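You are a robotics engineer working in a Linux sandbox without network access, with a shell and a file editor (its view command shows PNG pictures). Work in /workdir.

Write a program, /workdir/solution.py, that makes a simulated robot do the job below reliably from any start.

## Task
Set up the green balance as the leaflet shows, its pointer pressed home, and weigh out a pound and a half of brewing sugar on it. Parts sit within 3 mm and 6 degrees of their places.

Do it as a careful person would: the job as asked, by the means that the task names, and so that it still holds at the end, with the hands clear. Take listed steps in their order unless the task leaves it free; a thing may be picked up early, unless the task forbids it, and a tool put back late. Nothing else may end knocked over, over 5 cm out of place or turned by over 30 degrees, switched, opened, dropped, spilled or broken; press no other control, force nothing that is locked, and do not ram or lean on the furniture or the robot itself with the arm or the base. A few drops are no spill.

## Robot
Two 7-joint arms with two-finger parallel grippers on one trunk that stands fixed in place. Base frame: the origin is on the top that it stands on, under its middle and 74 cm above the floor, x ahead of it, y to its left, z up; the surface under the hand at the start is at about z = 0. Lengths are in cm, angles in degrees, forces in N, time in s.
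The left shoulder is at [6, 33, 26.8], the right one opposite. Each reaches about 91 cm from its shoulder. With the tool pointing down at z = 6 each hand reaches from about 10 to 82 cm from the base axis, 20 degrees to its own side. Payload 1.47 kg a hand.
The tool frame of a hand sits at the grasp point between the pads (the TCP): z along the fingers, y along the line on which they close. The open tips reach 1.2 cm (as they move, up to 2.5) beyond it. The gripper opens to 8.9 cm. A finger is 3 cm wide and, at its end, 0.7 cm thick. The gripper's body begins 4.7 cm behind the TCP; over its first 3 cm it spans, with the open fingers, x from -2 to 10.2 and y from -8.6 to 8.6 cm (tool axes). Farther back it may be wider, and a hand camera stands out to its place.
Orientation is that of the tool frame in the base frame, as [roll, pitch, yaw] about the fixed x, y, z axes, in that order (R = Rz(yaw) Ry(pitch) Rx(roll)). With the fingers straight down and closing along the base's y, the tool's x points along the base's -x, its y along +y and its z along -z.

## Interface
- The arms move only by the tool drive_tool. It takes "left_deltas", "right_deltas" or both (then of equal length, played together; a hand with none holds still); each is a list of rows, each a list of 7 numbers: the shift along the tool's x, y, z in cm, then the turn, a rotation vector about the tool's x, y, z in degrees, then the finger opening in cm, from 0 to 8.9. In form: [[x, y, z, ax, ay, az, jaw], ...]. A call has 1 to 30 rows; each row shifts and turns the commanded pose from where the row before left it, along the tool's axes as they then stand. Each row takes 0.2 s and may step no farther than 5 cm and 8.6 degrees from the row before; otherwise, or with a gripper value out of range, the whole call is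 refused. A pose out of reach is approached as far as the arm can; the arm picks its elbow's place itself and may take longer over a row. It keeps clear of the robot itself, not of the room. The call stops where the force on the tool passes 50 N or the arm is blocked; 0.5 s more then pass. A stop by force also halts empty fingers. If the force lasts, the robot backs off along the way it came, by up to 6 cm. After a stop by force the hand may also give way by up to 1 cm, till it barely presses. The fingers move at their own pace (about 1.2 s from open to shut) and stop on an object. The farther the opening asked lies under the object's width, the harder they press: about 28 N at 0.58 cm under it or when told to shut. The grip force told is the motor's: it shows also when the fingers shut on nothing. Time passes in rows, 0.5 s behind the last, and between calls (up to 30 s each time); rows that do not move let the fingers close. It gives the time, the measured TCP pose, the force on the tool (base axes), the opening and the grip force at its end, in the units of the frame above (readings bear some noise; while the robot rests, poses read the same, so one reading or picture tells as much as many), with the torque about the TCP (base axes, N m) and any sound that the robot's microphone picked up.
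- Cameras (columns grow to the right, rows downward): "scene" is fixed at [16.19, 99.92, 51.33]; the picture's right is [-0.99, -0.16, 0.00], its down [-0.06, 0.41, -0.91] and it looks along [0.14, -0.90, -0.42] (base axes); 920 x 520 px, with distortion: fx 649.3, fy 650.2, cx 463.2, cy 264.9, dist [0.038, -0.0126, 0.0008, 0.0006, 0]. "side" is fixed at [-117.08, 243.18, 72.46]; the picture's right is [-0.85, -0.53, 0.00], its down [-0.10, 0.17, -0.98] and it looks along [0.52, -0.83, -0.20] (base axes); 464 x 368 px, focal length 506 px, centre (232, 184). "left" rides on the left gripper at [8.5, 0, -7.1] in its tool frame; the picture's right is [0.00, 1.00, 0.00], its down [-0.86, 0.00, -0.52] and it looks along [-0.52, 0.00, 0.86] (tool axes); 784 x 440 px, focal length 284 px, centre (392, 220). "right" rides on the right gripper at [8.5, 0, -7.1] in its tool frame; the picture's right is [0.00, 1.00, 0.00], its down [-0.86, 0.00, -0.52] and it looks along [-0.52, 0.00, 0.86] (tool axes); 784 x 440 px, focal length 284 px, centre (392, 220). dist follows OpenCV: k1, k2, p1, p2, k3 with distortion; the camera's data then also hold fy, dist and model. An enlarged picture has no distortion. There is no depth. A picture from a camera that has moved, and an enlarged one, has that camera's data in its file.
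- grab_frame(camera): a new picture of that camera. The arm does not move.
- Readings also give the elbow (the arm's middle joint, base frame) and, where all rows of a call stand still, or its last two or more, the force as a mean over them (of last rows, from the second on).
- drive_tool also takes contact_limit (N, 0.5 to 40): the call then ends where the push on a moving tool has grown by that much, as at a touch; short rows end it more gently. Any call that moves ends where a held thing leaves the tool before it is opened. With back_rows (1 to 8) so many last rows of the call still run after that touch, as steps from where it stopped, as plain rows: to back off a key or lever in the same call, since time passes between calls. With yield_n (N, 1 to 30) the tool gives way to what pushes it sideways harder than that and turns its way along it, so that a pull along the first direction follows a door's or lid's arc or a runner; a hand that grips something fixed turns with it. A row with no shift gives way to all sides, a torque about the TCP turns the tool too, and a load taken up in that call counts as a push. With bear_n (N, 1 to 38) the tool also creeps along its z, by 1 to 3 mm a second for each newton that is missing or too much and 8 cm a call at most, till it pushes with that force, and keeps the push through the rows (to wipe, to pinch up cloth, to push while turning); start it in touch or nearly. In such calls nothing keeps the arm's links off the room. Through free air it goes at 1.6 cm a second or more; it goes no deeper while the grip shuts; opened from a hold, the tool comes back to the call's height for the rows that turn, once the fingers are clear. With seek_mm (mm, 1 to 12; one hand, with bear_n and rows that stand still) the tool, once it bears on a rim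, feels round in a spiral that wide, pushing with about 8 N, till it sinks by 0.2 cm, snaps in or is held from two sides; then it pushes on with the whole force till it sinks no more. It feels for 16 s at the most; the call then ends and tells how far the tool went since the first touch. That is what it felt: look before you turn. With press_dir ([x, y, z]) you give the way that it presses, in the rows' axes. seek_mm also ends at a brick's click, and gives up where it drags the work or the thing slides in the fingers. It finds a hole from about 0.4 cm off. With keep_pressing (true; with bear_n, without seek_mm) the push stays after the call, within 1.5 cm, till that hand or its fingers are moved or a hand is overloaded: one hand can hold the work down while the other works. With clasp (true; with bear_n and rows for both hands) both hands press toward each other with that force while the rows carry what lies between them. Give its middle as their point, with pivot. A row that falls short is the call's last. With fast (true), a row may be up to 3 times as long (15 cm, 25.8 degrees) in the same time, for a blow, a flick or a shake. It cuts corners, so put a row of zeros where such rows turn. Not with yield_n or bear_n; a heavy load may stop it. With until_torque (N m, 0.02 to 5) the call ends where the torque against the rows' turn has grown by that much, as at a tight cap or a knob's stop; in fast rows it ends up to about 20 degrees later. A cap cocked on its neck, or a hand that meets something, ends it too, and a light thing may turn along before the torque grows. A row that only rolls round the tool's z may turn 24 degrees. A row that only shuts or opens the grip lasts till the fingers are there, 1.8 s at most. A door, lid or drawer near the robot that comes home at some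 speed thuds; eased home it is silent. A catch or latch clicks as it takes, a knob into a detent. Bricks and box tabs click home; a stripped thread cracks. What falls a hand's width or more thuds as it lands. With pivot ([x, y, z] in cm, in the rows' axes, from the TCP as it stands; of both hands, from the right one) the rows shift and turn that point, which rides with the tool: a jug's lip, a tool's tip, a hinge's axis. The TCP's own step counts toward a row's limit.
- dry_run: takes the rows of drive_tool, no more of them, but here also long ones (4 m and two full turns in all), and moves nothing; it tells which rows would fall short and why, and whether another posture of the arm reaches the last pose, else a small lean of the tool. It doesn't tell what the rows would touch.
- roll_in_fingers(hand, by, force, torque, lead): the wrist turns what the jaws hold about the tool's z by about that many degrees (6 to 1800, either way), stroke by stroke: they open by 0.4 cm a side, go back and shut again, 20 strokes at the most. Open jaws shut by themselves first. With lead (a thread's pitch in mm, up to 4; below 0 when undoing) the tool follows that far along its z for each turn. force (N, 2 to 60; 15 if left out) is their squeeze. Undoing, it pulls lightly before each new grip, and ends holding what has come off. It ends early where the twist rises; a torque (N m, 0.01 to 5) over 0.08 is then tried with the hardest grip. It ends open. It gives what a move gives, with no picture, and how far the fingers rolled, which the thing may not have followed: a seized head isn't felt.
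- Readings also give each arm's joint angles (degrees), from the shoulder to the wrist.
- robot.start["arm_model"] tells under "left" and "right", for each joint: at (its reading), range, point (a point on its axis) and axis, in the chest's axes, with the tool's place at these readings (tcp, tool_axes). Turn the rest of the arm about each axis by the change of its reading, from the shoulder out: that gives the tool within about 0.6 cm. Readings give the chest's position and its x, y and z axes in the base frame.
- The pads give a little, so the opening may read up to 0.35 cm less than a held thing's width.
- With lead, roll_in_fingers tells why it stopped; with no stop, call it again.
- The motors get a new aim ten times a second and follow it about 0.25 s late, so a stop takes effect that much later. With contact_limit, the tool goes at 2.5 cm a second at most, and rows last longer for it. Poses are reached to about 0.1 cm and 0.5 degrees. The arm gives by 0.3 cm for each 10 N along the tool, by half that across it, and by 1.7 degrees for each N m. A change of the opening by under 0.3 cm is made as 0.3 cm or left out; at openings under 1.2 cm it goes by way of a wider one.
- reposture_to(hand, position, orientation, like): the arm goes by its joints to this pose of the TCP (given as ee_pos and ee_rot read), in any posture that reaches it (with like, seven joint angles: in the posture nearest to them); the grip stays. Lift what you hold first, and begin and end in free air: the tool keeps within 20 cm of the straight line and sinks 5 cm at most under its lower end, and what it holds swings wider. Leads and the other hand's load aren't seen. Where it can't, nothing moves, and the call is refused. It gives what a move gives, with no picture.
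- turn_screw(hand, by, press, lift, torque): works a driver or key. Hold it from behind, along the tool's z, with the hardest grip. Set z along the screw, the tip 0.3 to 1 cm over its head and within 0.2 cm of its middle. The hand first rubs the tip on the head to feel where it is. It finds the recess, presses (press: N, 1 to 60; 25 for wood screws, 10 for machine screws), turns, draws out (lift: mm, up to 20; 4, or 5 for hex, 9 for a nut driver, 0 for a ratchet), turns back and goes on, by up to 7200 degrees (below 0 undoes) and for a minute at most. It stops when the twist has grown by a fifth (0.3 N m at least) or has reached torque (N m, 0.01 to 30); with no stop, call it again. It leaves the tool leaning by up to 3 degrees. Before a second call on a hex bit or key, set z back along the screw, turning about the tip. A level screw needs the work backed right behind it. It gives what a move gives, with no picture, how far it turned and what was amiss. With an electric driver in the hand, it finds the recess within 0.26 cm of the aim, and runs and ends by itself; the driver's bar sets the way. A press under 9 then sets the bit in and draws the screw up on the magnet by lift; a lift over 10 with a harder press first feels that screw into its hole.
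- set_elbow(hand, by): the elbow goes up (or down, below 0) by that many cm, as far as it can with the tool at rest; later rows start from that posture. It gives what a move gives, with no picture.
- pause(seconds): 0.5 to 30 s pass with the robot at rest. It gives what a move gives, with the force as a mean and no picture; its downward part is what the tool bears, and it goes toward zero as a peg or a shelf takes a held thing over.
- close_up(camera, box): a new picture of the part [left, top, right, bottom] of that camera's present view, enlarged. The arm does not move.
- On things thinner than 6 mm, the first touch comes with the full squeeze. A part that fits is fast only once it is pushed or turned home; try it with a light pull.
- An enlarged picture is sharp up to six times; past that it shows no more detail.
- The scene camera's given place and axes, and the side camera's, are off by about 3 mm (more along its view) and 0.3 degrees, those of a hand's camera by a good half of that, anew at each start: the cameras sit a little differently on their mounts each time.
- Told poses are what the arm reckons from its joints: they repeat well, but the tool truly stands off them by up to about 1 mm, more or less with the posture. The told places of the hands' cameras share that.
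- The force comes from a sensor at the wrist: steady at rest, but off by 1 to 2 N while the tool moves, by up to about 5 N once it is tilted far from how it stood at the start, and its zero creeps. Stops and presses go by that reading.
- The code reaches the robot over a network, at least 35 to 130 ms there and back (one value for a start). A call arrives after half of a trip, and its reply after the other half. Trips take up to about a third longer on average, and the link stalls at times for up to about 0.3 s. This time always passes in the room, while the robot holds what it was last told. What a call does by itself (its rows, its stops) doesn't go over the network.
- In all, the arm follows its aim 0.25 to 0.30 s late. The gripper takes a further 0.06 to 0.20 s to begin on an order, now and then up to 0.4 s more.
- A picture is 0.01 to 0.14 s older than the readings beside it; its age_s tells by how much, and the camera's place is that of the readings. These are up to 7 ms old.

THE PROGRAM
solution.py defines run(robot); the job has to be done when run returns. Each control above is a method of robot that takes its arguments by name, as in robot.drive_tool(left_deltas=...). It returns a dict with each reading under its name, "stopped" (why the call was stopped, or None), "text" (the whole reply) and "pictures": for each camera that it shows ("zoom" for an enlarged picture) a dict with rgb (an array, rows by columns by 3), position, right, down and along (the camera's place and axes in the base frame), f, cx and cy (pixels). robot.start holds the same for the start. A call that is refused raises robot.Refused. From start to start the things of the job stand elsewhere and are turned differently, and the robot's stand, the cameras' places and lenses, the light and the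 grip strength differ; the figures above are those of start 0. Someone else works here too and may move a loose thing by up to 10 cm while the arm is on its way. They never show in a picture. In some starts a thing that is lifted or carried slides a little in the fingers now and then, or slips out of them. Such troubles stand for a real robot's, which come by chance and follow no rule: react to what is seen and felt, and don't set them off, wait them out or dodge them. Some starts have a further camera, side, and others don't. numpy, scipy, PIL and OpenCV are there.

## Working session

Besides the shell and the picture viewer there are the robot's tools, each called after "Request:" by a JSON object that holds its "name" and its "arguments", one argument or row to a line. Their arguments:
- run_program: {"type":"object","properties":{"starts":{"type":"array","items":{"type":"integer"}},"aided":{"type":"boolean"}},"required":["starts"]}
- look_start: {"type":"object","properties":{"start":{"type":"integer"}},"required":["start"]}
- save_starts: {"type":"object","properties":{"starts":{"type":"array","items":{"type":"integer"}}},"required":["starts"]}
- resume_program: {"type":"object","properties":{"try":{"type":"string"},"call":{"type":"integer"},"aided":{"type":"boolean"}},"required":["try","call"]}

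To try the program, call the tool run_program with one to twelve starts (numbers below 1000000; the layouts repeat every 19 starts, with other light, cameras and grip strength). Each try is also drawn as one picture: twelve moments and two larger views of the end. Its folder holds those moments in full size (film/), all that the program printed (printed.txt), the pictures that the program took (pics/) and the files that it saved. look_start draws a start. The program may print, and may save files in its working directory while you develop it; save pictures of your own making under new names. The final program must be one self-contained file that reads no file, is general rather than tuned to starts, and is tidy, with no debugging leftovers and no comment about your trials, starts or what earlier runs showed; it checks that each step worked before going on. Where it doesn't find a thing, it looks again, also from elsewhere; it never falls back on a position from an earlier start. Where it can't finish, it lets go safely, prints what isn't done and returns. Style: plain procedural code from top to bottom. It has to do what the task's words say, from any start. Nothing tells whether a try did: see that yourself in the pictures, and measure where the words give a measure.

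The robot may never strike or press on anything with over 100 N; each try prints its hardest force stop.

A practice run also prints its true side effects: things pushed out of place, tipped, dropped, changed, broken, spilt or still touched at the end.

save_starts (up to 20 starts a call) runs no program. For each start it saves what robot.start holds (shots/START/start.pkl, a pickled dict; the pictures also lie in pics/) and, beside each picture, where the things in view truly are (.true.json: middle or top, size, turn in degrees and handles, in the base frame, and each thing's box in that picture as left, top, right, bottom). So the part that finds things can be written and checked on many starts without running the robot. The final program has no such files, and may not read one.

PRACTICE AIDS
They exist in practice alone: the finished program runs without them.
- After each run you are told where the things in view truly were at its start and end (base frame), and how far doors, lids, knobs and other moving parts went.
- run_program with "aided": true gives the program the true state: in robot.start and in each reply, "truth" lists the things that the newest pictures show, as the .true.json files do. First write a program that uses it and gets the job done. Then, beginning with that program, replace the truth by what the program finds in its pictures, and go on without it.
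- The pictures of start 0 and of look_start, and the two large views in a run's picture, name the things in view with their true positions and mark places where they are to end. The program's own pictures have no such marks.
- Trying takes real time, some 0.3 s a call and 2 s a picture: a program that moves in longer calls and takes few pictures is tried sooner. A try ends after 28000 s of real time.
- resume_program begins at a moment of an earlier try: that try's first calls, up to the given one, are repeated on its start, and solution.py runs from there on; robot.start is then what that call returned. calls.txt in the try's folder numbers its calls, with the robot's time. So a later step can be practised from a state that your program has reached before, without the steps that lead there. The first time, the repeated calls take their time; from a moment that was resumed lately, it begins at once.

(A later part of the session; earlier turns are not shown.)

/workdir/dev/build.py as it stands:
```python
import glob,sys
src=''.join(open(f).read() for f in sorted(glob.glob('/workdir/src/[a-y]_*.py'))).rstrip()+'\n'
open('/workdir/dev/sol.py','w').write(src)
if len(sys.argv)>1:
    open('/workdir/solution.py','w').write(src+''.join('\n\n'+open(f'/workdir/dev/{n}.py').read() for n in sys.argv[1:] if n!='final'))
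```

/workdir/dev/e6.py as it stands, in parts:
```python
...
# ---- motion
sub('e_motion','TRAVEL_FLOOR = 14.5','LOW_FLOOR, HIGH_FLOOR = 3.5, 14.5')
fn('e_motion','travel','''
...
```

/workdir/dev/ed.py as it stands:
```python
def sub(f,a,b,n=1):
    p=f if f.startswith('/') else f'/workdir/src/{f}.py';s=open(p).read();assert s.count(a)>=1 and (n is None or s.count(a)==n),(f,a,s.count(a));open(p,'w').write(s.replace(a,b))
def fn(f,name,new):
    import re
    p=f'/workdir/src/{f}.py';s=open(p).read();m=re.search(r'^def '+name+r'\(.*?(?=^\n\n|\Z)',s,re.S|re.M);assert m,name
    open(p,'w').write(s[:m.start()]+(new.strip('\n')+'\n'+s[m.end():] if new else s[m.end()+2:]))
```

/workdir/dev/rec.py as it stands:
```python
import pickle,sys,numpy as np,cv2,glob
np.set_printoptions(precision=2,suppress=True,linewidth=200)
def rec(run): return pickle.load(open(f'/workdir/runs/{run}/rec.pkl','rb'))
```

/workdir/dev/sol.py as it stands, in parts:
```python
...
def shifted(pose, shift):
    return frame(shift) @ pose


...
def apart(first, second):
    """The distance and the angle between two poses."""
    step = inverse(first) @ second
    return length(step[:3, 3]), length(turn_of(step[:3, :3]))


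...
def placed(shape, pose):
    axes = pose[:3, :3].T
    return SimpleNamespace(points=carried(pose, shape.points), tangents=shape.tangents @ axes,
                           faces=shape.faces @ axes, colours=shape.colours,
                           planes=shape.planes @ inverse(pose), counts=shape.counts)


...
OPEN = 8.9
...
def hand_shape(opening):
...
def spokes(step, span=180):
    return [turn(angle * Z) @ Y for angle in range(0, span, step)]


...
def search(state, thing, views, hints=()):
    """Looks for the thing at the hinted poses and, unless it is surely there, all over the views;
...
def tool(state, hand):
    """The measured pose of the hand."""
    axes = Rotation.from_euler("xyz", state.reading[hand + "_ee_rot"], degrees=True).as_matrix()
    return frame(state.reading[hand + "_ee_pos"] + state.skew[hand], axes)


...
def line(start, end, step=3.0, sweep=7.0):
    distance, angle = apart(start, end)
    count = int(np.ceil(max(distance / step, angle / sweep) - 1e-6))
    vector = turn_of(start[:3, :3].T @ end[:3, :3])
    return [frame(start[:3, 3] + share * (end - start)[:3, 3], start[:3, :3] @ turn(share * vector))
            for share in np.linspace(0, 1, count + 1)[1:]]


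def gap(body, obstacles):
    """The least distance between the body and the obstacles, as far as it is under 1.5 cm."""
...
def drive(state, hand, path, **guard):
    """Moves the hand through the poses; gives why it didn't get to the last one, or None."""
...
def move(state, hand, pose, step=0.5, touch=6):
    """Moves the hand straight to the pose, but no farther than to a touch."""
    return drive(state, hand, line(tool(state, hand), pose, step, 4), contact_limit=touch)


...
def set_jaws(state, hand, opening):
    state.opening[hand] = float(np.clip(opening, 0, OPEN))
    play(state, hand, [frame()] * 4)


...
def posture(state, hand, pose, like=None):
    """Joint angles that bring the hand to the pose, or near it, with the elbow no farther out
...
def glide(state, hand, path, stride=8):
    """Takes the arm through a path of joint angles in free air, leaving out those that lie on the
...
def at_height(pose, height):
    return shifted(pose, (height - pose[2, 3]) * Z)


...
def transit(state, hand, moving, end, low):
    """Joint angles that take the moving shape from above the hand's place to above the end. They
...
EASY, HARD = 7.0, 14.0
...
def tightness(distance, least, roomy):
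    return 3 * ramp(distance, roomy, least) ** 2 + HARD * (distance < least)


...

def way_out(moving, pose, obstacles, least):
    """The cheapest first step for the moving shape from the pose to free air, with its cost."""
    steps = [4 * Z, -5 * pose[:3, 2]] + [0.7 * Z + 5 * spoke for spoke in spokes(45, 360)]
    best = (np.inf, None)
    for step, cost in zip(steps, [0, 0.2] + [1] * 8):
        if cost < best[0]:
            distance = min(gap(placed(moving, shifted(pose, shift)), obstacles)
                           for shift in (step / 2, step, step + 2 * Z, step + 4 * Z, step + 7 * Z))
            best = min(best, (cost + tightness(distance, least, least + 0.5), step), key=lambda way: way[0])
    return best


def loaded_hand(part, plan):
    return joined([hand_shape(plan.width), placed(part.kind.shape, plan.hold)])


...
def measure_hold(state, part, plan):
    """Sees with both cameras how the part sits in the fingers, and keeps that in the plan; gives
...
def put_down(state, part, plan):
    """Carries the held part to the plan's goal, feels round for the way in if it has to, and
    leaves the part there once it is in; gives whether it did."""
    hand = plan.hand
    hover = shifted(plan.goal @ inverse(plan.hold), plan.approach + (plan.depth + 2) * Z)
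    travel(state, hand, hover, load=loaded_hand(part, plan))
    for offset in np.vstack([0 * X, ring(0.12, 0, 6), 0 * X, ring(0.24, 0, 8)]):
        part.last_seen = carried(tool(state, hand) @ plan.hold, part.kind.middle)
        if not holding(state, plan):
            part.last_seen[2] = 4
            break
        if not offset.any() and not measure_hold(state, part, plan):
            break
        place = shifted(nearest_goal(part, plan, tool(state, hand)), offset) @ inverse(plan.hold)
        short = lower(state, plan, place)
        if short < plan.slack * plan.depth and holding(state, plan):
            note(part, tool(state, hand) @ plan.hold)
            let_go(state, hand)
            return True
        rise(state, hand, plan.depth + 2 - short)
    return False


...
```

```bash
cd /workdir; grep -E "pointer|==|FAILED|FELL|MOVED|False|RSTOP|REFUSED|thud|blocked|real|CRASH|STOP" runs/015_start72/log.txt | grep -v "None$" | cut -c1-190 | head -40
```

```text
[71]  search pointer [52.35 19.9   0.73] tilt 90 yaw 90 sup [0.59 0.44]  3s
[119] == scale plate True tries 1 t=473
[129]  search pointer [52.42 19.87  0.73] tilt 90 yaw 87 sup [0.78 0.59] err [ 0.22 -0.23 -0.07] true tilt 86 yaw -172.0 0s
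[131]  plan pointer 4s left cost 3.6 w 0.0 open 1.0 pick [51.55 15.44  3.69] lean 10@15 cam -165 place [51.55 20.44  3.69] lean 10@15 cam -165 goal [-0.  5.  0.] in [0. 0. 4.] up [0. 0. 4.]
[141] == NUDGE [-0.  5.  0.]
[154]  search pointer [52.35 24.35  0.73] tilt 90 yaw 90 sup [0.83 0.42] err [ 0.15 -0.15  0.03] true tilt 89 yaw -177.0 0s
[163]  search pointer [52.33 24.33  0.73] tilt 90 yaw 90 sup [0.82 0.64] err [ 0.13 -0.17  0.03] true tilt 89 yaw -177.0 0s
[165]  plan pointer 5s left cost 3.7 w 0.0 open 1.0 pick [51.46 19.89  3.69] lean 10@15 cam -165 place [51.46 24.89  3.69] lean 10@15 cam -165 goal [-0.  5.  0.] in [0. 0. 4.] up [0. 0. 4.]
[175] == NUDGE [-0.  5.  0.]
[188]  search pointer [52.42 28.85  0.73] tilt 90 yaw 89 sup [0.82 0.39] err [ 0.22 -0.15  0.03] true tilt 89 yaw -179.0 0s
[199]  search pointer [52.38 28.84  0.73] tilt 90 yaw 88 sup [0.84 0.64] err [ 0.18 -0.16  0.03] true tilt 89 yaw -179.0 0s
[201]  plan pointer 6s left cost 5.0 w 0.0 open 1.0 pick [51.51 24.41  3.69] lean 10@15 cam -165 place [51.51 31.41  3.69] lean 10@15 cam -165 goal [-0.  7.  0.] in [0. 0. 4.] up [0. 0. 4.]
[211] == NUDGE [-0.  7.  0.]
[224]  search pointer [52.31 35.32  0.73] tilt 90 yaw 92 sup [0.91 0.71] err [ 0.21 -0.18  0.03] true tilt 89 yaw -176.0 1s
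[237]  search pointer [52.3  35.31  0.73] tilt 90 yaw 92 sup [0.96 0.75] err [ 0.2  -0.19  0.03] true tilt 89 yaw -176.0 0s
[239]  plan pointer 4s left cost 6.7 w 0.0 open 1.0 pick [50.5  31.29  3.69] lean 10@90 cam -90 place [56.   40.81  3.69] lean 10@90 cam -90 goal [5.5  9.53 0.  ] in [0. 0. 4.] up [0. 0. 4.]
[248]    STOP left [52.28, 34.23, 4.0] F [0.1, 0.7, 1.1] w 0.32 row 11 (left changed by as much as was asked; th  
[250] == NUDGE [5.5  9.53 0.  ]
[264]  search pointer [52.97 36.22  0.73] tilt 90 yaw 93 sup [0.81 0.57] err [ 0.17 -0.18  0.03] true tilt 88 yaw -172.0 0s
[266]  plan pointer 6s left cost 8.6 w 0.0 open 1.0 pick [51.17 31.76  3.5 ] lean 0@-90 cam -90 place [55.67 39.55  3.5 ] lean 0@-90 cam -90 goal [4.5 7.8 0. ] in [-0. -0.  5.] up [0. 0. 4.]
[274]    STOP left [53.76, 36.35, 3.81] F [-0.6, 1.0, 1.5] w 0.48 row 15 (left changed by as much as was asked; th  
[276] == NUDGE [4.5 7.8 0. ]
[290]  search pointer [54.46 38.71  0.73] tilt 90 yaw 101 sup [0.88 0.68] err [ 0.16 -0.19  0.03] true tilt 90 yaw -169.0 0s
[292]  plan pointer 1s left cost 4.5 w 0.5 open 2.7 pick [54.14 40.4   2.65] lean 60@101 cam -79 place [28.99  8.9  12.07] lean 30@-150 cam -150 goal [30.65  9.86  7.55] in [0. 0. 4.] up [0.
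[337]  seat_error pointer 0.26 0.53 0.46 0.64 0.70 0.70 [ 0.02 -0.    0.13] [30.67  9.86 10.28] tilt 0 yaw -1 err [ 0.17 -0.14  0.08] true tilt 0 yaw -157.0
[350] == press True
[350] == pointer True tries 6 t=919
[380]    STOP left [26.35, 46.97, 8.06] F [-0.6, 0.1, 0.0] w 0.0 row 11 (left the held thing left the tool; the c  
[382]  pick False 0.65 [-0.03 -0.01  0.  ] w 2.79 0.0
[424]    STOP left [34.83, 20.32, 16.83] F [-0.5, -1.2, -1.0] w 0.57 row 14 (left changed by as much as was asked; th  
[425]    STOP left [34.84, 20.21, 16.85] F [-0.7, -0.7, -1.1] w 0.57 row 2 (left changed by as much as was asked; the  
[426]    STOP left [34.75, 20.26, 16.85] F [0.3, -1.1, -0.4] w 0.57 row 3 (left changed by as much as was asked; the  
[427]    STOP left [34.75, 20.17, 16.73] F [0.0, -3.2, -1.8] w 0.57 row 3 (left changed by as much as was asked; the  
[431]    STOP left [34.87, 20.23, 16.79] F [-0.7, -0.3, -1.3] w 0.57 row 14 (left changed by as much as was asked; th  
[432]    STOP left [34.96, 20.35, 16.88] F [-0.7, -1.0, -0.4] w 0.57 row 2 (left changed by as much as was asked; the  
[433]    STOP left [34.88, 20.24, 16.8] F [-0.9, -1.2, -0.8] w 0.57 row 3 (left changed by as much as was asked; the  
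[434]    STOP left [34.81, 20.2, 16.74] F [-0.6, -0.7, -0.7] w 0.57 row 3 (left changed by as much as was asked; the  
[438]    STOP left [34.89, 20.45, 16.94] F [-0.5, 0.2, -1.6] w 0.57 row 12 (left changed by as much as was asked; th  
[439]    STOP left [34.82, 20.49, 16.92] F [-0.7, 0.0, -1.5] w 0.57 row 3 (left changed by as much as was asked; the  
[440]    STOP left [34.86, 20.49, 16.96] F [-0.5, 0.0, -1.7] w 0.57 row 2 (left changed by as much as was asked; the  
```

```bash
cd /workdir; cat > dev/stats.py <<'EOF'
import sys,re,glob
for pat in sys.argv[1:]:
  for f in sorted(glob.glob(f'/workdir/runs/{pat}*/log.txt')):
    out=[];n=0;st=0;ev=''
    for l in open(f):
        if ' lower short' in l: n+=1
        if '   STOP' in l and 'left the tool' not in l: st+=1
        if 'left the tool' in l: ev+='D'
        if 'pick False' in l: ev+='p'
        if 'NUDGE' in l: ev+='N'
        if 'REFUSED' in l: ev+='r'
        if 'blocked' in l: ev+='B'
        if 'FELL' in l: ev+='f'
        if 'MOVED' in l: ev+='m'
        if 'CRASH' in l or 'Traceback' in l: ev+='CRASH'
        if 'seat_error' in l: se=re.search(r' (\d+\.\d\d|inf) ',l).group(1)
        m=re.search(r'== (.*) (True|False) tries (\d+)',l)
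        if m: out.append(f"{m.group(1).split()[-1 if 'dish' in m.group(1) else 0][:4]}{'' if m.group(2)=='True' else '!'} t{m.group(3)} l{n} s{st} {se[1:] if se[0]=='0' else se}{' '+ev if ev else ''}");n=st=0;ev=''
    print(f.split('/')[-2][9:],' | '.join(out),ev)
EOF
python dev/stats.py 013 014 015; awk -F'[][]' '($2>=360 && $2<=500)' runs/015_start72/log.txt | grep -v STOP | cut -c1-220
```

```text
53 scal t1 l1 s1 .17 | poin t5 l40 s4 .33 rfffffffffffffffffmfffffffffffffffffrr | dish t1 l1 s1 .37 | pan t1 l1 s1 .42 B | one- t1 l1 s0 .09 | half t1 l1 s1 .23 | firs t1 l1 s0 .19 | seco t1 l1 s0 .14 | thir t1 l1 s0 .14 
54 scal t1 l1 s0 .34 | poin! t2 l2 s0 inf rr CRASH
56 scal t1 l1 s1 .38 m | poin t2 l2 s0 .28 | dish t1 l1 s0 .25 m | pan t1 l1 s0 .58 
76 scal t1 l1 s0 .27 | poin t2 l1 s0 .29 N | dish t1 l1 s2 .21 | pan t1 l1 s0 .49 | one- t1 l1 s3 .25 pDCRASH
54 scal t1 l1 s0 .30 | poin t2 l6 s5 .24 | dish t1 l1 s4 .18 | pan t1 l1 s0 .56 | one- t1 l1 s0 .07 | half t1 l1 s1 .11 | firs t1 l1 s0 .08 | seco t1 l1 s0 .34 | thir t1 l1 s0 .27 
56 scal t1 l1 s1 .26 | poin t2 l3 s2 .27 prrrr | dish t1 l1 s0 .27 | pan t1 l1 s0 .63 | one- t1 l1 s1 .23 | half t2 l2 s1 .13 | firs t1 l1 s0 .34 | seco t1 l1 s0 .24 | thir t7 l4 s1 .30 DpDD 
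58 scal t1 l1 s0 .31 | poin t2 l7 s5 .23 | dish t1 l2 s8 .26 | pan t1 l1 s0 .41 | one- t1 l4 s13 .20 | half t1 l3 s2 .22 | firs t1 l1 s0 .26 | seco t1 l1 s0 .34 | thir t1 l1 s0 .23 
71 scal t1 l1 s0 .16 | poin t1 l4 s4 .21 | dish t1 l1 s0 .25 | pan t1 l1 s2 .65 | one- t1 l1 s1 .13 | half t1 l1 s1 .13 | firs t1 l1 s0 .06 | seco t1 l1 s0 .25 | thir t1 l1 s0 .31 
72 scal t1 l1 s4 .32 D
76 scal t1 l1 s0 .21 | poin t2 l1 s0 .28 N | dish t1 l1 s3 .12 | pan t2 l1 s0 .37 p | one- t1 l1 s2 .24 | half t1 l4 s3 .17 | firs t2 l1 s0 .08 D | seco t3 l2 s1 .32 D | thir t2 l2 s1 .05 
72 scal t1 l1 s0 .27 | poin t6 l1 s2 .26 NNNNN | dish t2 l5 s20 .14 Dp | pan t1 l1 s1 .57 B | one- t1 l1 s0 .15 | half t1 l1 s0 .24 | firs t1 l1 s0 .18 | seco t1 l1 s1 .26 | thir t1 l1 s0 .37 
[365]  search weight dish [27.17 42.53  1.75] tilt 0 yaw -156 sup [1.   0.77] err [ 0.17 -0.17 -0.05] true tilt 0 yaw 114.0 0s
[367]  plan weight dish 1s left cost 0.4 w 0.6 open 2.8 pick [26.49 46.79  3.98] lean 0@-66 cam 9 place [33.69 22.91 12.68] lean 0@134 cam -45 goal [30.65 19.86  9.6 ] in [0. 0. 4.] up [0. 0. 4.]
[382]  pick False 0.65 [-0.03 -0.01  0.  ] w 2.79 0.0
[397]  search weight dish [27.19 43.86  1.75] tilt 0 yaw 90 sup [0.95 0.74] err [ 0.19 -0.14 -0.05] true tilt 0 yaw 112.0 0s
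[399]  plan weight dish 1s left cost 0.4 w 0.6 open 2.8 pick [29.35 47.58  3.98] lean 0@-0 cam 150 place [34.96 19.86 12.68] lean 0@95 cam 90 goal [30.65 19.86  9.6 ] in [0. 0. 4.] up [0. 0. 4.]
[414]  pick True 0.64 [ 0.02 -0.05  0.  ] w 0.57 27.9
[421]  hold 0.44 0.53 0.59 0.44 shift [-0.28  0.    0.02] [-0.2  0.9  0. ] err [ 0.08 -0.39 -0.03] true tilt 1 yaw 53.0
[427]  lower short 4.04 of 5.10 F [0.0, -3.2, -1.8] off [-0.07 -0.16]
[434]  lower short 4.05 of 5.10 F [-0.6, -0.7, -0.7] off [-0.14 -0.14]
[441]  lower short 4.17 of 5.10 F [-0.1, -1.0, -0.8] off [-0.23 -0.04]
[448]  lower short 4.14 of 5.10 F [-0.2, -0.5, -0.7] off [-0.05 -0.07]
[455]  lower short 2.22 of 5.10 F [1.2, -3.9, -2.0] off [ 0.03 -0.15]
[469]  seat_error weight dis 0.14 0.34 0.34 0.52 0.75 0.75 [ 0.02 -0.04  0.03] [30.67 19.82  9.08] tilt 0 yaw -0 err [ 0.17 -0.18 -0.02] true tilt 0 yaw 56.0
[469] == weight dish True tries 2 t=1113
[481]  search pan [18.42 -2.97  2.43] tilt 7 yaw -98 sup [0.   0.64] err [ 0.12 -0.17  0.23] true tilt 9 yaw -8.0 9s
[483]  plan pan 1s right cost 2.3 w 7.4 open 8.9 pick [17.76 -6.46  3.87] lean 7@-174 cam 82 place [27.15 -0.14 12.65] lean 0@9 cam 0 goal [30.65 -0.14  9.6 ] in [0. 0. 4.] up [-4. -4.  1.]
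[497]  pick True 0.66 [-0.   0.1  0. ] w 7.43 16.4
[500]  hold 0.27 0.25 0.58 0.58 shift [0.09 0.04 0.07] [-1.4 -0.2  0.3] err [ 0.07 -0.06  0.16] true tilt 9 yaw -7.0
```

```bash
cd /workdir; awk -F'[][]' '($2>=497 && $2<=530)' runs/015_start72/log.txt | cut -c1-260; cat dev/j.py; cd dev; python j.py 015_start72 right 484 520; grep -B2 -A3 blocked ../runs/013_start53/log.txt | cut -c1-220
```

```text
[497]  pick True 0.66 [-0.   0.1  0. ] w 7.43 16.4
[498]    STOP right [14.07, -10.18, 15.63] F [0.0, -0.3, -2.7] w 7.43 row 8 (right the arm was blocked (forearm on som  
[500]  hold 0.27 0.25 0.58 0.58 shift [0.09 0.04 0.07] [-1.4 -0.2  0.3] err [ 0.07 -0.06  0.16] true tilt 9 yaw -7.0
[504]  lower short 0.07 of 2.00 F [-0.2, -0.5, -0.8] off [-0.02  0.02]
[520]  seat_error pan 0.57 0.28 0.29 0.53 0.65 0.65 [-0.13 -0.04  0.1 ] [30.51 -0.18 10.5 ] tilt 2 yaw 0 err [ 0.01 -0.18  0.2 ] true tilt 0 yaw -90.0
[520] == pan True tries 1 t=1205
from rec import *
s,c=rec(sys.argv[1])
def show(a,b,h):
  for i in range(a-1,b):
    n,k,r=c[i]
    if n in('close_up','dry_run','grab_frame'): continue
    print(i+1,n[:5],r and r.get(h+'_ee_pos'),r and np.round(r.get(h+'_joint angles')).astype(int),r and np.round(r[h+'_elbow']),r and r['stopped'] or '', '' if r else np.round(k.get('like',0)))
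show(int(sys.argv[3]),int(sys.argv[4]),sys.argv[2])
484 repos [30.01, 4.77, 30.44] [  38   -2   10  107   19   82 -109] [  9. -30.  56.]  
485 repos [18.77, 4.28, 30.45] [ 22 -23  34 123  26  78 -75] [ -2. -33.  56.]  
486 repos [18.01, 1.41, 30.44] [ 20 -32  37 128  25  79 -56] [ -6. -34.  54.]  
487 repos [19.49, 1.35, 30.41] [ 18 -32  38 127  23  78 -51] [ -6. -34.  54.]  
488 repos [17.73, -6.41, 30.42] [ 12 -56  37 138  28  86 -46] [-16. -34.  46.]  
489 repos [17.78, -6.4, 19.83] [ 11 -60  50 152  39  74 -49] [-18. -34.  44.]  
490 repos [17.69, -6.41, 16.28] [ 14 -56  54 157  41  66 -48] [-17. -34.  46.]  
491 drive [17.8, -6.37, 9.88] [ 12 -48  65 162  50  52 -49] [-15. -32.  48.]  
493 drive [17.75, -6.28, 7.84] [ 10 -44  70 162  52  47 -50] [-14. -31.  49.]  
494 drive [17.67, -6.33, 3.92] [  7 -27  75 165  45  28 -43] [ -7. -29.  54.]  
495 drive [17.65, -6.34, 3.92] [  7 -27  75 165  45  28 -43] [ -6. -30.  54.]  
496 drive [17.78, -6.34, 4.36] [  8 -28  74 165  45  30 -43] [ -7. -30.  53.]  
497 drive [14.31, -9.84, 4.57] [ 46 -27  39 175  23  26 -22] [ -3. -38.  55.]  
498 drive [14.07, -10.18, 15.63] [ 49 -51  28 166  18  60 -24] [ -9. -46.  49.] stopped in row 8 (right hand): the arm was blocked (forearm on something outside); the commanded pose is now the measured one 
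501 drive [24.21, -2.23, 15.62] [ 18 -22  41 147  18  50  28] [ -2. -32.  55.]  
502 drive [27.08, -0.09, 15.49] [ 11 -14  45 141  14  49  46] [  2. -30.  56.]  
503 drive [27.06, -0.14, 14.26] [ 11 -13  46 142  14  47  47] [  2. -30.  56.]  
504 drive [26.99, -0.11, 12.09] [ 10  -9  47 144  11  42  48] [  4. -29.  56.]  
505 drive [27.0, -0.1, 12.09] [ 10  -9  47 143  11  42  49] [  4. -29.  56.]  
506 drive [26.94, -0.12, 18.02] [ 12 -17  43 138  15  54  45] [  0. -31.  56.]  
507 drive [26.94, -0.12, 18.02] [ 12 -17  43 138  15  54  45] [  0. -31.  56.]  
508 repos [26.94, -0.14, 29.92] [ 13 -24  37 124  15  75  43] [ -2. -32.  55.]  
509 repos [26.96, -0.11, 33.93] [ 12 -23  36 117  14  82  44] [ -2. -32.  55.]  
510 repos [28.62, -4.29, 33.85] [ 20 -18  23 115  13  89 -44] [  1. -33.  56.]  
511 repos [28.79, -10.47, 33.9] [  24  -18   10  116   13   98 -136] [  2. -34.  56.]  
512 repos [28.65, -11.42, 33.88] [  26  -19    8  116   13   99 -148] [  2. -34.  56.]  
514 repos [28.67, -11.4, 33.89] [  25  -19    8  116   13   99 -147] [  2. -34.  56.]  
515 repos [29.97, -6.11, 33.87] [  32  -11    7  109   14   97 -142] [  5. -33.  57.]  
516 repos [29.24, 9.26, 33.92] [  50   10    4   86   16   96 -127] [ 12. -25.  55.]  
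517 repos [28.66, 11.15, 33.88] [  51   13    5   82   15   96 -125] [ 13. -24.  54.]  
519 repos [45.04, -0.07, 33.92] [  32   23    4   68   10  106 -143] [ 20. -24.  52.]  
[645]  plan pan 0s right cost 2.3 w 7.4 open 8.9 pick [17.94 -6.37  3.85] lean 8@-175 cam 82 place [27.34 -0.07 12.65] lean 0@29 cam -0 goal [30.84 -0.07  9.6 ] in [0. 0. 4.] up [-4. -4.  1.]
[659]  pick True 0.75 [-0.02  0.19  0.  ] w 7.41 16.8
[660]    STOP right [14.08, -8.64, 15.78] F [-0.5, 0.2, -1.8] w 7.41 row 8 (right the arm was blocked (forearm on som  
[662]  hold 0.34 0.49 0.84 0.84 shift [ 0.01 -0.04  0.07] [ 0.  -0.6 -0.1] err [0.29 0.12 0.16] true tilt 9 yaw -7.0
[666]  lower short 0.05 of 2.00 F [-0.8, -0.3, -0.4] off [0.09 0.03]
[685]  seat_error pan 0.42 0.33 0.40 0.52 0.63 0.64 [-0.04 -0.1  -0.02] [30.79 -0.17 10.38] tilt 2 yaw -0 err [ 0.29 -0.17 -0.02] true tilt 0 yaw -90.0
```

```bash
cd /workdir/dev; cat > flare.py <<'EOF'
from rec import *
for pat in sys.argv[1:]:
 for f in sorted(glob.glob(f'/workdir/runs/{pat}*/rec.pkl')):
  run=f.split('/')[-2];s,c=rec(run);prev=s
  for i,(n,k,r) in enumerate(c):
    if not r or 'left_elbow' not in r or n not in('drive_tool','reposture_to','set_elbow'): continue
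    for h,sg in(('left',1),('right',-1)):
      a,b=sg*prev[h+'_elbow'][1]-33,sg*r[h+'_elbow'][1]-33
      if b>3.5 and b>a+.5 and i>10: print(run[9:],i+1,n[:5],h,np.round(prev[h+'_ee_pos']),np.round(r[h+'_ee_pos']),'%.0f->%.0f'%(a,b),np.round(r[h+'_joint angles']).astype(int))
    prev=r
EOF
python flare.py 014 015 | head -50
```

```text
56 223 drive left [31.  5. 21.] [28.  5. 21.] 2->5 [  23  -55   52  172   -2   18 -121]
56 225 drive left [28.  5. 21.] [29.  5. 18.] 5->7 [ 41 -35  23 168 -71  26 -69]
56 233 drive left [28.  6. 12.] [28.  6. 14.] 2->4 [ 36 -30  27 168 -84  22 -55]
56 237 drive left [28.  6. 12.] [28.  6. 14.] 2->4 [ 36 -30  27 168 -85  22 -54]
56 242 drive left [28.  6. 11.] [28.  6. 17.] 1->7 [ 41 -37  22 170 -72  24 -70]
56 243 drive left [28.  6. 17.] [28.  6. 18.] 7->8 [ 43 -38  21 170 -69  24 -73]
56 246 drive left [28.  6. 18.] [29.  6. 22.] 8->11 [ 50 -42  16 167 -56  33 -86]
76 487 drive left [34. 46.  8.] [34. 46.  4.] 2->4 [-40   4   8 148  14  46 106]
76 822 drive right [ 38. -27.   8.] [ 38. -27.   4.] 3->4 [ -10   20  -12  143   64   71 -164]
72 497 drive right [18. -6.  4.] [ 14. -10.   5.] -3->5 [ 46 -27  39 175  23  26 -22]
72 498 drive right [ 14. -10.   5.] [ 14. -10.  16.] 5->13 [ 49 -51  28 166  18  60 -24]
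```

```bash
cd /workdir/dev && cat > e1.py <<'EOF'
from ed import *
fn('e_motion','travel','''
def lift_to(state, hand, height):
    """Takes the hand straight up; by its joints if the arm is folded, or its elbow swings out."""
    start, angles = tool(state, hand), [np.array(state.reading[hand + "_joint angles"])]
    path = line(start, at_height(start, height), 2)
    if angles[0][3] < 158:
        return drive(state, hand, path)
    for pose in path:
        angles.append(posture(state, hand, pose, angles[-1]))
    return glide(state, hand, angles[1:], 1)


def travel(state, hand, end, opening=OPEN, load=None):
    """Takes the hand up, over everything and gently down to the end. A load is carried no higher
    than it must be, as long as the places of all other things are known."""
    low = load and sum(thing.pose is None for thing in state.things) == 1
    height, path = transit(state, hand, load or hand_shape(opening), end, low)
    stopped = lift_to(state, hand, height)
    if not load and opening != state.opening[hand]:
        set_jaws(state, hand, opening)
    stopped = stopped or glide(state, hand, path, 4 if load else 8)
    return stopped or (move(state, hand, end) if apart(tool(state, hand), end)[0] > 0.9 else None)
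''')
sub('h_steps','''    travel(state, hand, hover, load=loaded_hand(part, plan))
''','''    stopped = travel(state, hand, hover, load=loaded_hand(part, plan))
''')
sub('h_steps','''        if not offset.any() and not measure_hold(state, part, plan):
''','''        if stopped or not (offset.any() or measure_hold(state, part, plan)):
''')
fn('g_plan','way_out','''
def way_out(moving, pose, obstacles, least):
    """The cheapest first step for the moving shape from the pose to free air, with its cost."""
    sideways = [(far / 5, 0.7 * Z + far * spoke) for far in (2.5, 5) for spoke in spokes(45, 360)]
    best = (np.inf, None)
    for cost, step in [(0, 4 * Z), (0.2, -5 * pose[:3, 2]), *sideways]:
        worst = 0.0
        for shift in (step + 4 * Z, step, step / 2, step + 2 * Z, step + 7 * Z):
            if cost + worst < min(best[0], HARD):
                distance = gap(placed(moving, shifted(pose, shift)), obstacles)
                worst = max(worst, tightness(distance, least, least + 0.5))
        if cost + worst < best[0]:
            best = (cost + worst, step)
    return best
''')
EOF
python e1.py && python build.py dbg && (python t_plan.py 15 7 1 | cut -c1-200 & python t_plan.py 0 14 18 12| cut -c1-200; wait); awk -F'[][]' '($2>=196 && $2<=250)' ../runs/014_start56/log.txt | cut -c1-220; python j.py 014_start56 left 214 250
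```

```text
== 15
pointer 11s l 6.7 w0.5 o2.7 pick lean 30@-146 cam 34 place lean 60@-105 cam -105 z7.55 in [0. 0. 4.] up [0. 0. 4.]
pan 1s r 2.6 w0.4 o2.6 pick lean 0@82 cam 82 place lean 0@-0 cam 0 z9.60 in [0. 0. 4.] up [0. 0. 4.]
== 7
pointer 2s l 4.6 w0.5 o2.7 pick lean 40@107 cam -73 place lean 50@165 cam 165 z7.55 in [0. 0. 4.] up [0. 0. 4.]
== 1
pointer 4s None
   relay 27s r 9.5 w0.5 o1.4 pick lean 28@-168 cam -38 place lean 28@-2 cam 128 z1.63 in [0. 0. 4.] up [0. 0. 4.] [ 48.48 -30.98   1.63]
== 0
pointer 4s None
   relay 11s None None
   nudge 5s r 7.5 w0.0 o1.0 pick lean 50@-120 cam 60 place lean 50@-120 cam 60 z0.00 in [-2. -3.  3.] up [0. 0. 4.] [-2.5  -4.33  0.  ]
   clear pointer None
half-pound 1s l 3.8 w4.6 o6.8 pick lean 40@97 cam -83 place lean 40@60 cam -120 z11.10 in [0. 0. 4.] up [0. 0. 4.]
third pack 0s None
   relay 0s r 4.8 w5.3 o7.5 pick lean 20@-27 cam -27 place lean 70@-135 cam 45 z0.00 in [0. 0. 4.] up [0. 0. 4.] [ 58.5 -31.    0. ]
== 14
pointer 1s l 4.4 w0.5 o2.7 pick lean 40@74 cam 74 place lean 50@150 cam -30 z7.55 in [0. 0. 4.] up [0. 0. 4.]
== 18
pointer 2s r 6.7 w0.5 o2.7 pick lean 22@84 cam 114 place lean 70@160 cam -20 z7.55 in [0. 0. 4.] up [0. 2. 5.]
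third pack 0s r 3.9 w5.3 o7.5 pick lean 70@111 cam -69 place lean 20@-0 cam -0 z10.00 in [0. 0. 4.] up [0. 0. 4.]
== 12
pointer 4s l 7.5 w0.5 o2.7 pick lean 20@20 cam -160 place lean 70@180 cam 180 z7.55 in [0. 0. 4.] up [0. 0. 4.]
   relay 2s l 0.6 w1.4 o3.6 pick lean 0@11 cam -160 place lean 0@-90 cam -0 z0.73 in [0. 0. 4.] up [0. 0. 4.] [59.3  47.    0.73]
third pack 1s None
   relay 0s r 3.6 w5.3 o7.5 pick lean 20@165 cam -15 place lean 70@60 cam 60 z0.00 in [0. 0. 4.] up [0. 0. 4.] [ 42.5 -33.    0. ]
[199]  search pointer [49.07  4.41  1.63] tilt 90 yaw 68 sup [0.85 0.64] err [0.07 0.11 0.03] true tilt 90 yaw -22.0 0s
[201]  plan pointer 2s left cost 4.9 w 0.5 open 2.7 pick [49.43  5.31  3.96] lean 40@68 cam -112 place [28.3   5.8  11.33] lean 50@165 cam 165 goal [30.54  5.19  7.55] in [0. 0. 4.] up [0. 0. 4.]
[212]  pick True 0.77 [0.04 0.09 0.  ] w 0.39 25.4
[222] REFUSED reposture_to left [28.42  5.44 20.84] it found no way there; nothing moved
[224] REFUSED reposture_to left [28.54  5.39 17.55] it found no way there; nothing moved
[226] REFUSED reposture_to left [28.13  5.68 14.77] it found no way there; nothing moved
[229]  hold 0.59 0.50 0.74 0.74 shift [-0.07 -0.01 -0.14] [-0.   0.4 -0. ] err [0.09 0.25 0.07] true tilt 0 yaw -143.0
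[232]    STOP left [28.19, 5.66, 12.11] F [0.8, -0.3, -0.2] w 0.39 row 7 (left changed by as much as was asked; the  
[232]  lower short 0.94 of 1.05 F [0.8, -0.3, -0.2] off [-0.   -0.03]
[236]    STOP left [28.37, 5.7, 12.2] F [0.7, -0.3, -0.1] w 0.39 row 6 (left changed by as much as was asked; the  
[236]  lower short 1.03 of 1.05 F [0.7, -0.3, -0.1] off [0.04 0.01]
[240]  lower short -0.03 of 1.05 F [0.6, -0.3, -0.2] off [-0.05  0.  ]
[245] REFUSED reposture_to left [28.57  5.48 21.8 ] it found no way there; nothing moved
214 repos [42.61, 3.88, 7.91] [  10   11   23  134   25   32 -118] [16. 29. 55.]  
215 repos [39.93, 3.46, 14.17] [  14   -4   25  140   13   32 -111] [ 8. 30. 56.]  
216 repos [38.16, 3.12, 15.66] [  15  -11   29  145    4   28 -107] [ 4. 31. 56.]  
217 repos [34.42, 2.75, 21.44] [  19  -29   34  153   -6   27 -106] [-5. 33. 55.]  
218 repos [33.4, 2.76, 21.43] [  19  -32   36  156   -8   25 -106] [-6. 34. 54.]  
219 repos [31.46, 3.19, 21.35] [  18  -40   44  161   -7   21 -109] [-10.  34.  52.]  
220 repos [30.49, 5.51, 21.25] [  16  -51   52  167   14   21 -128] [-15.  35.  48.]  
221 repos [30.9, 5.01, 20.94] [  16  -49   50  170   -2   13 -122] [-14.  35.  48.]  
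222 repos None None None  [  15.  -66.   69.  169.   39.   23. -149.]
223 drive [28.46, 5.47, 20.81] [  23  -55   52  172   -2   18 -121] [-16.  38.  46.]  
224 repos None None None  [  17.  -52.   60.  175.   -4.    8. -115.]
225 drive [28.58, 5.42, 17.54] [ 41 -35  23 168 -71  26 -69] [-5. 40. 54.]  
226 repos None None None  [ 13. -47.  56. 175. -36.   3. -90.]
227 drive [28.14, 5.65, 14.8] [ 37 -31  26 169 -81  22 -58] [-4. 38. 54.]  
230 drive [28.15, 5.67, 13.71] [ 36 -29  27 168 -86  23 -53] [-3. 37. 55.]  
231 drive [28.19, 5.68, 12.51] [ 34 -25  29 167 -91  25 -47] [-2. 36. 55.]  
232 drive [28.19, 5.66, 12.11] [ 34 -24  30 167 -94  25 -44] [-2. 35. 55.] stopped in row 7 (left hand): the force on the tool changed by as much as was asked; the commanded pose now lies on the row's line, as far along as the tool got 
233 drive [28.21, 5.77, 14.21] [ 36 -30  27 168 -84  22 -55] [-4. 37. 54.]  
234 drive [28.32, 5.67, 13.8] [ 35 -28  28 168 -87  23 -52] [-4. 37. 55.]  
235 drive [28.34, 5.63, 12.45] [ 34 -25  29 167 -91  24 -47] [-2. 35. 55.]  
236 drive [28.37, 5.7, 12.2] [ 34 -24  30 167 -94  25 -44] [-2. 35. 55.] stopped in row 6 (left hand): the force on the tool changed by as much as was asked; the commanded pose now lies on the row's line, as far along as the tool got 
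237 drive [28.35, 5.75, 14.19] [ 36 -30  27 168 -85  22 -54] [-4. 37. 55.]  
238 drive [28.25, 5.74, 13.76] [ 35 -29  28 168 -86  23 -54] [-4. 37. 55.]  
239 drive [28.27, 5.8, 12.52] [ 34 -26  29 167 -92  23 -46] [-3. 36. 55.]  
240 drive [28.21, 5.81, 11.14] [ 34 -22  31 167 -98  26 -40] [-1. 34. 56.]  
241 drive [28.22, 5.83, 11.15] [ 34 -22  31 167 -97  26 -40] [-1. 34. 56.]  
242 drive [28.21, 5.79, 17.15] [ 41 -37  22 170 -72  24 -70] [-6. 40. 53.]  
243 drive [28.19, 5.78, 17.88] [ 43 -38  21 170 -69  24 -73] [-6. 41. 53.]  
244 drive [28.19, 5.78, 17.88] [ 43 -38  21 170 -69  24 -73] [-6. 41. 53.]  
245 repos None None None  [  15.  -66.   66.  169.   34.   24. -147.]
246 drive [28.65, 5.58, 21.86] [ 50 -42  16 167 -56  33 -86] [-5. 44. 52.]  
247 repos [28.42, 5.7, 25.79] [  15  -72   59  166   35   32 -154] [-21.  36.  39.]  
248 repos [28.25, 5.74, 33.71] [  10  -76   47  157   30   44 -161] [-22.  34.  38.]  
249 repos [30.51, 6.44, 33.62] [  14  -66   43  157   12   38 -147] [-19.  36.  42.]  
250 repos [29.94, 4.31, 33.56] [  11  -63   48  152    7   42 -137] [-19.  34.  43.]  
```

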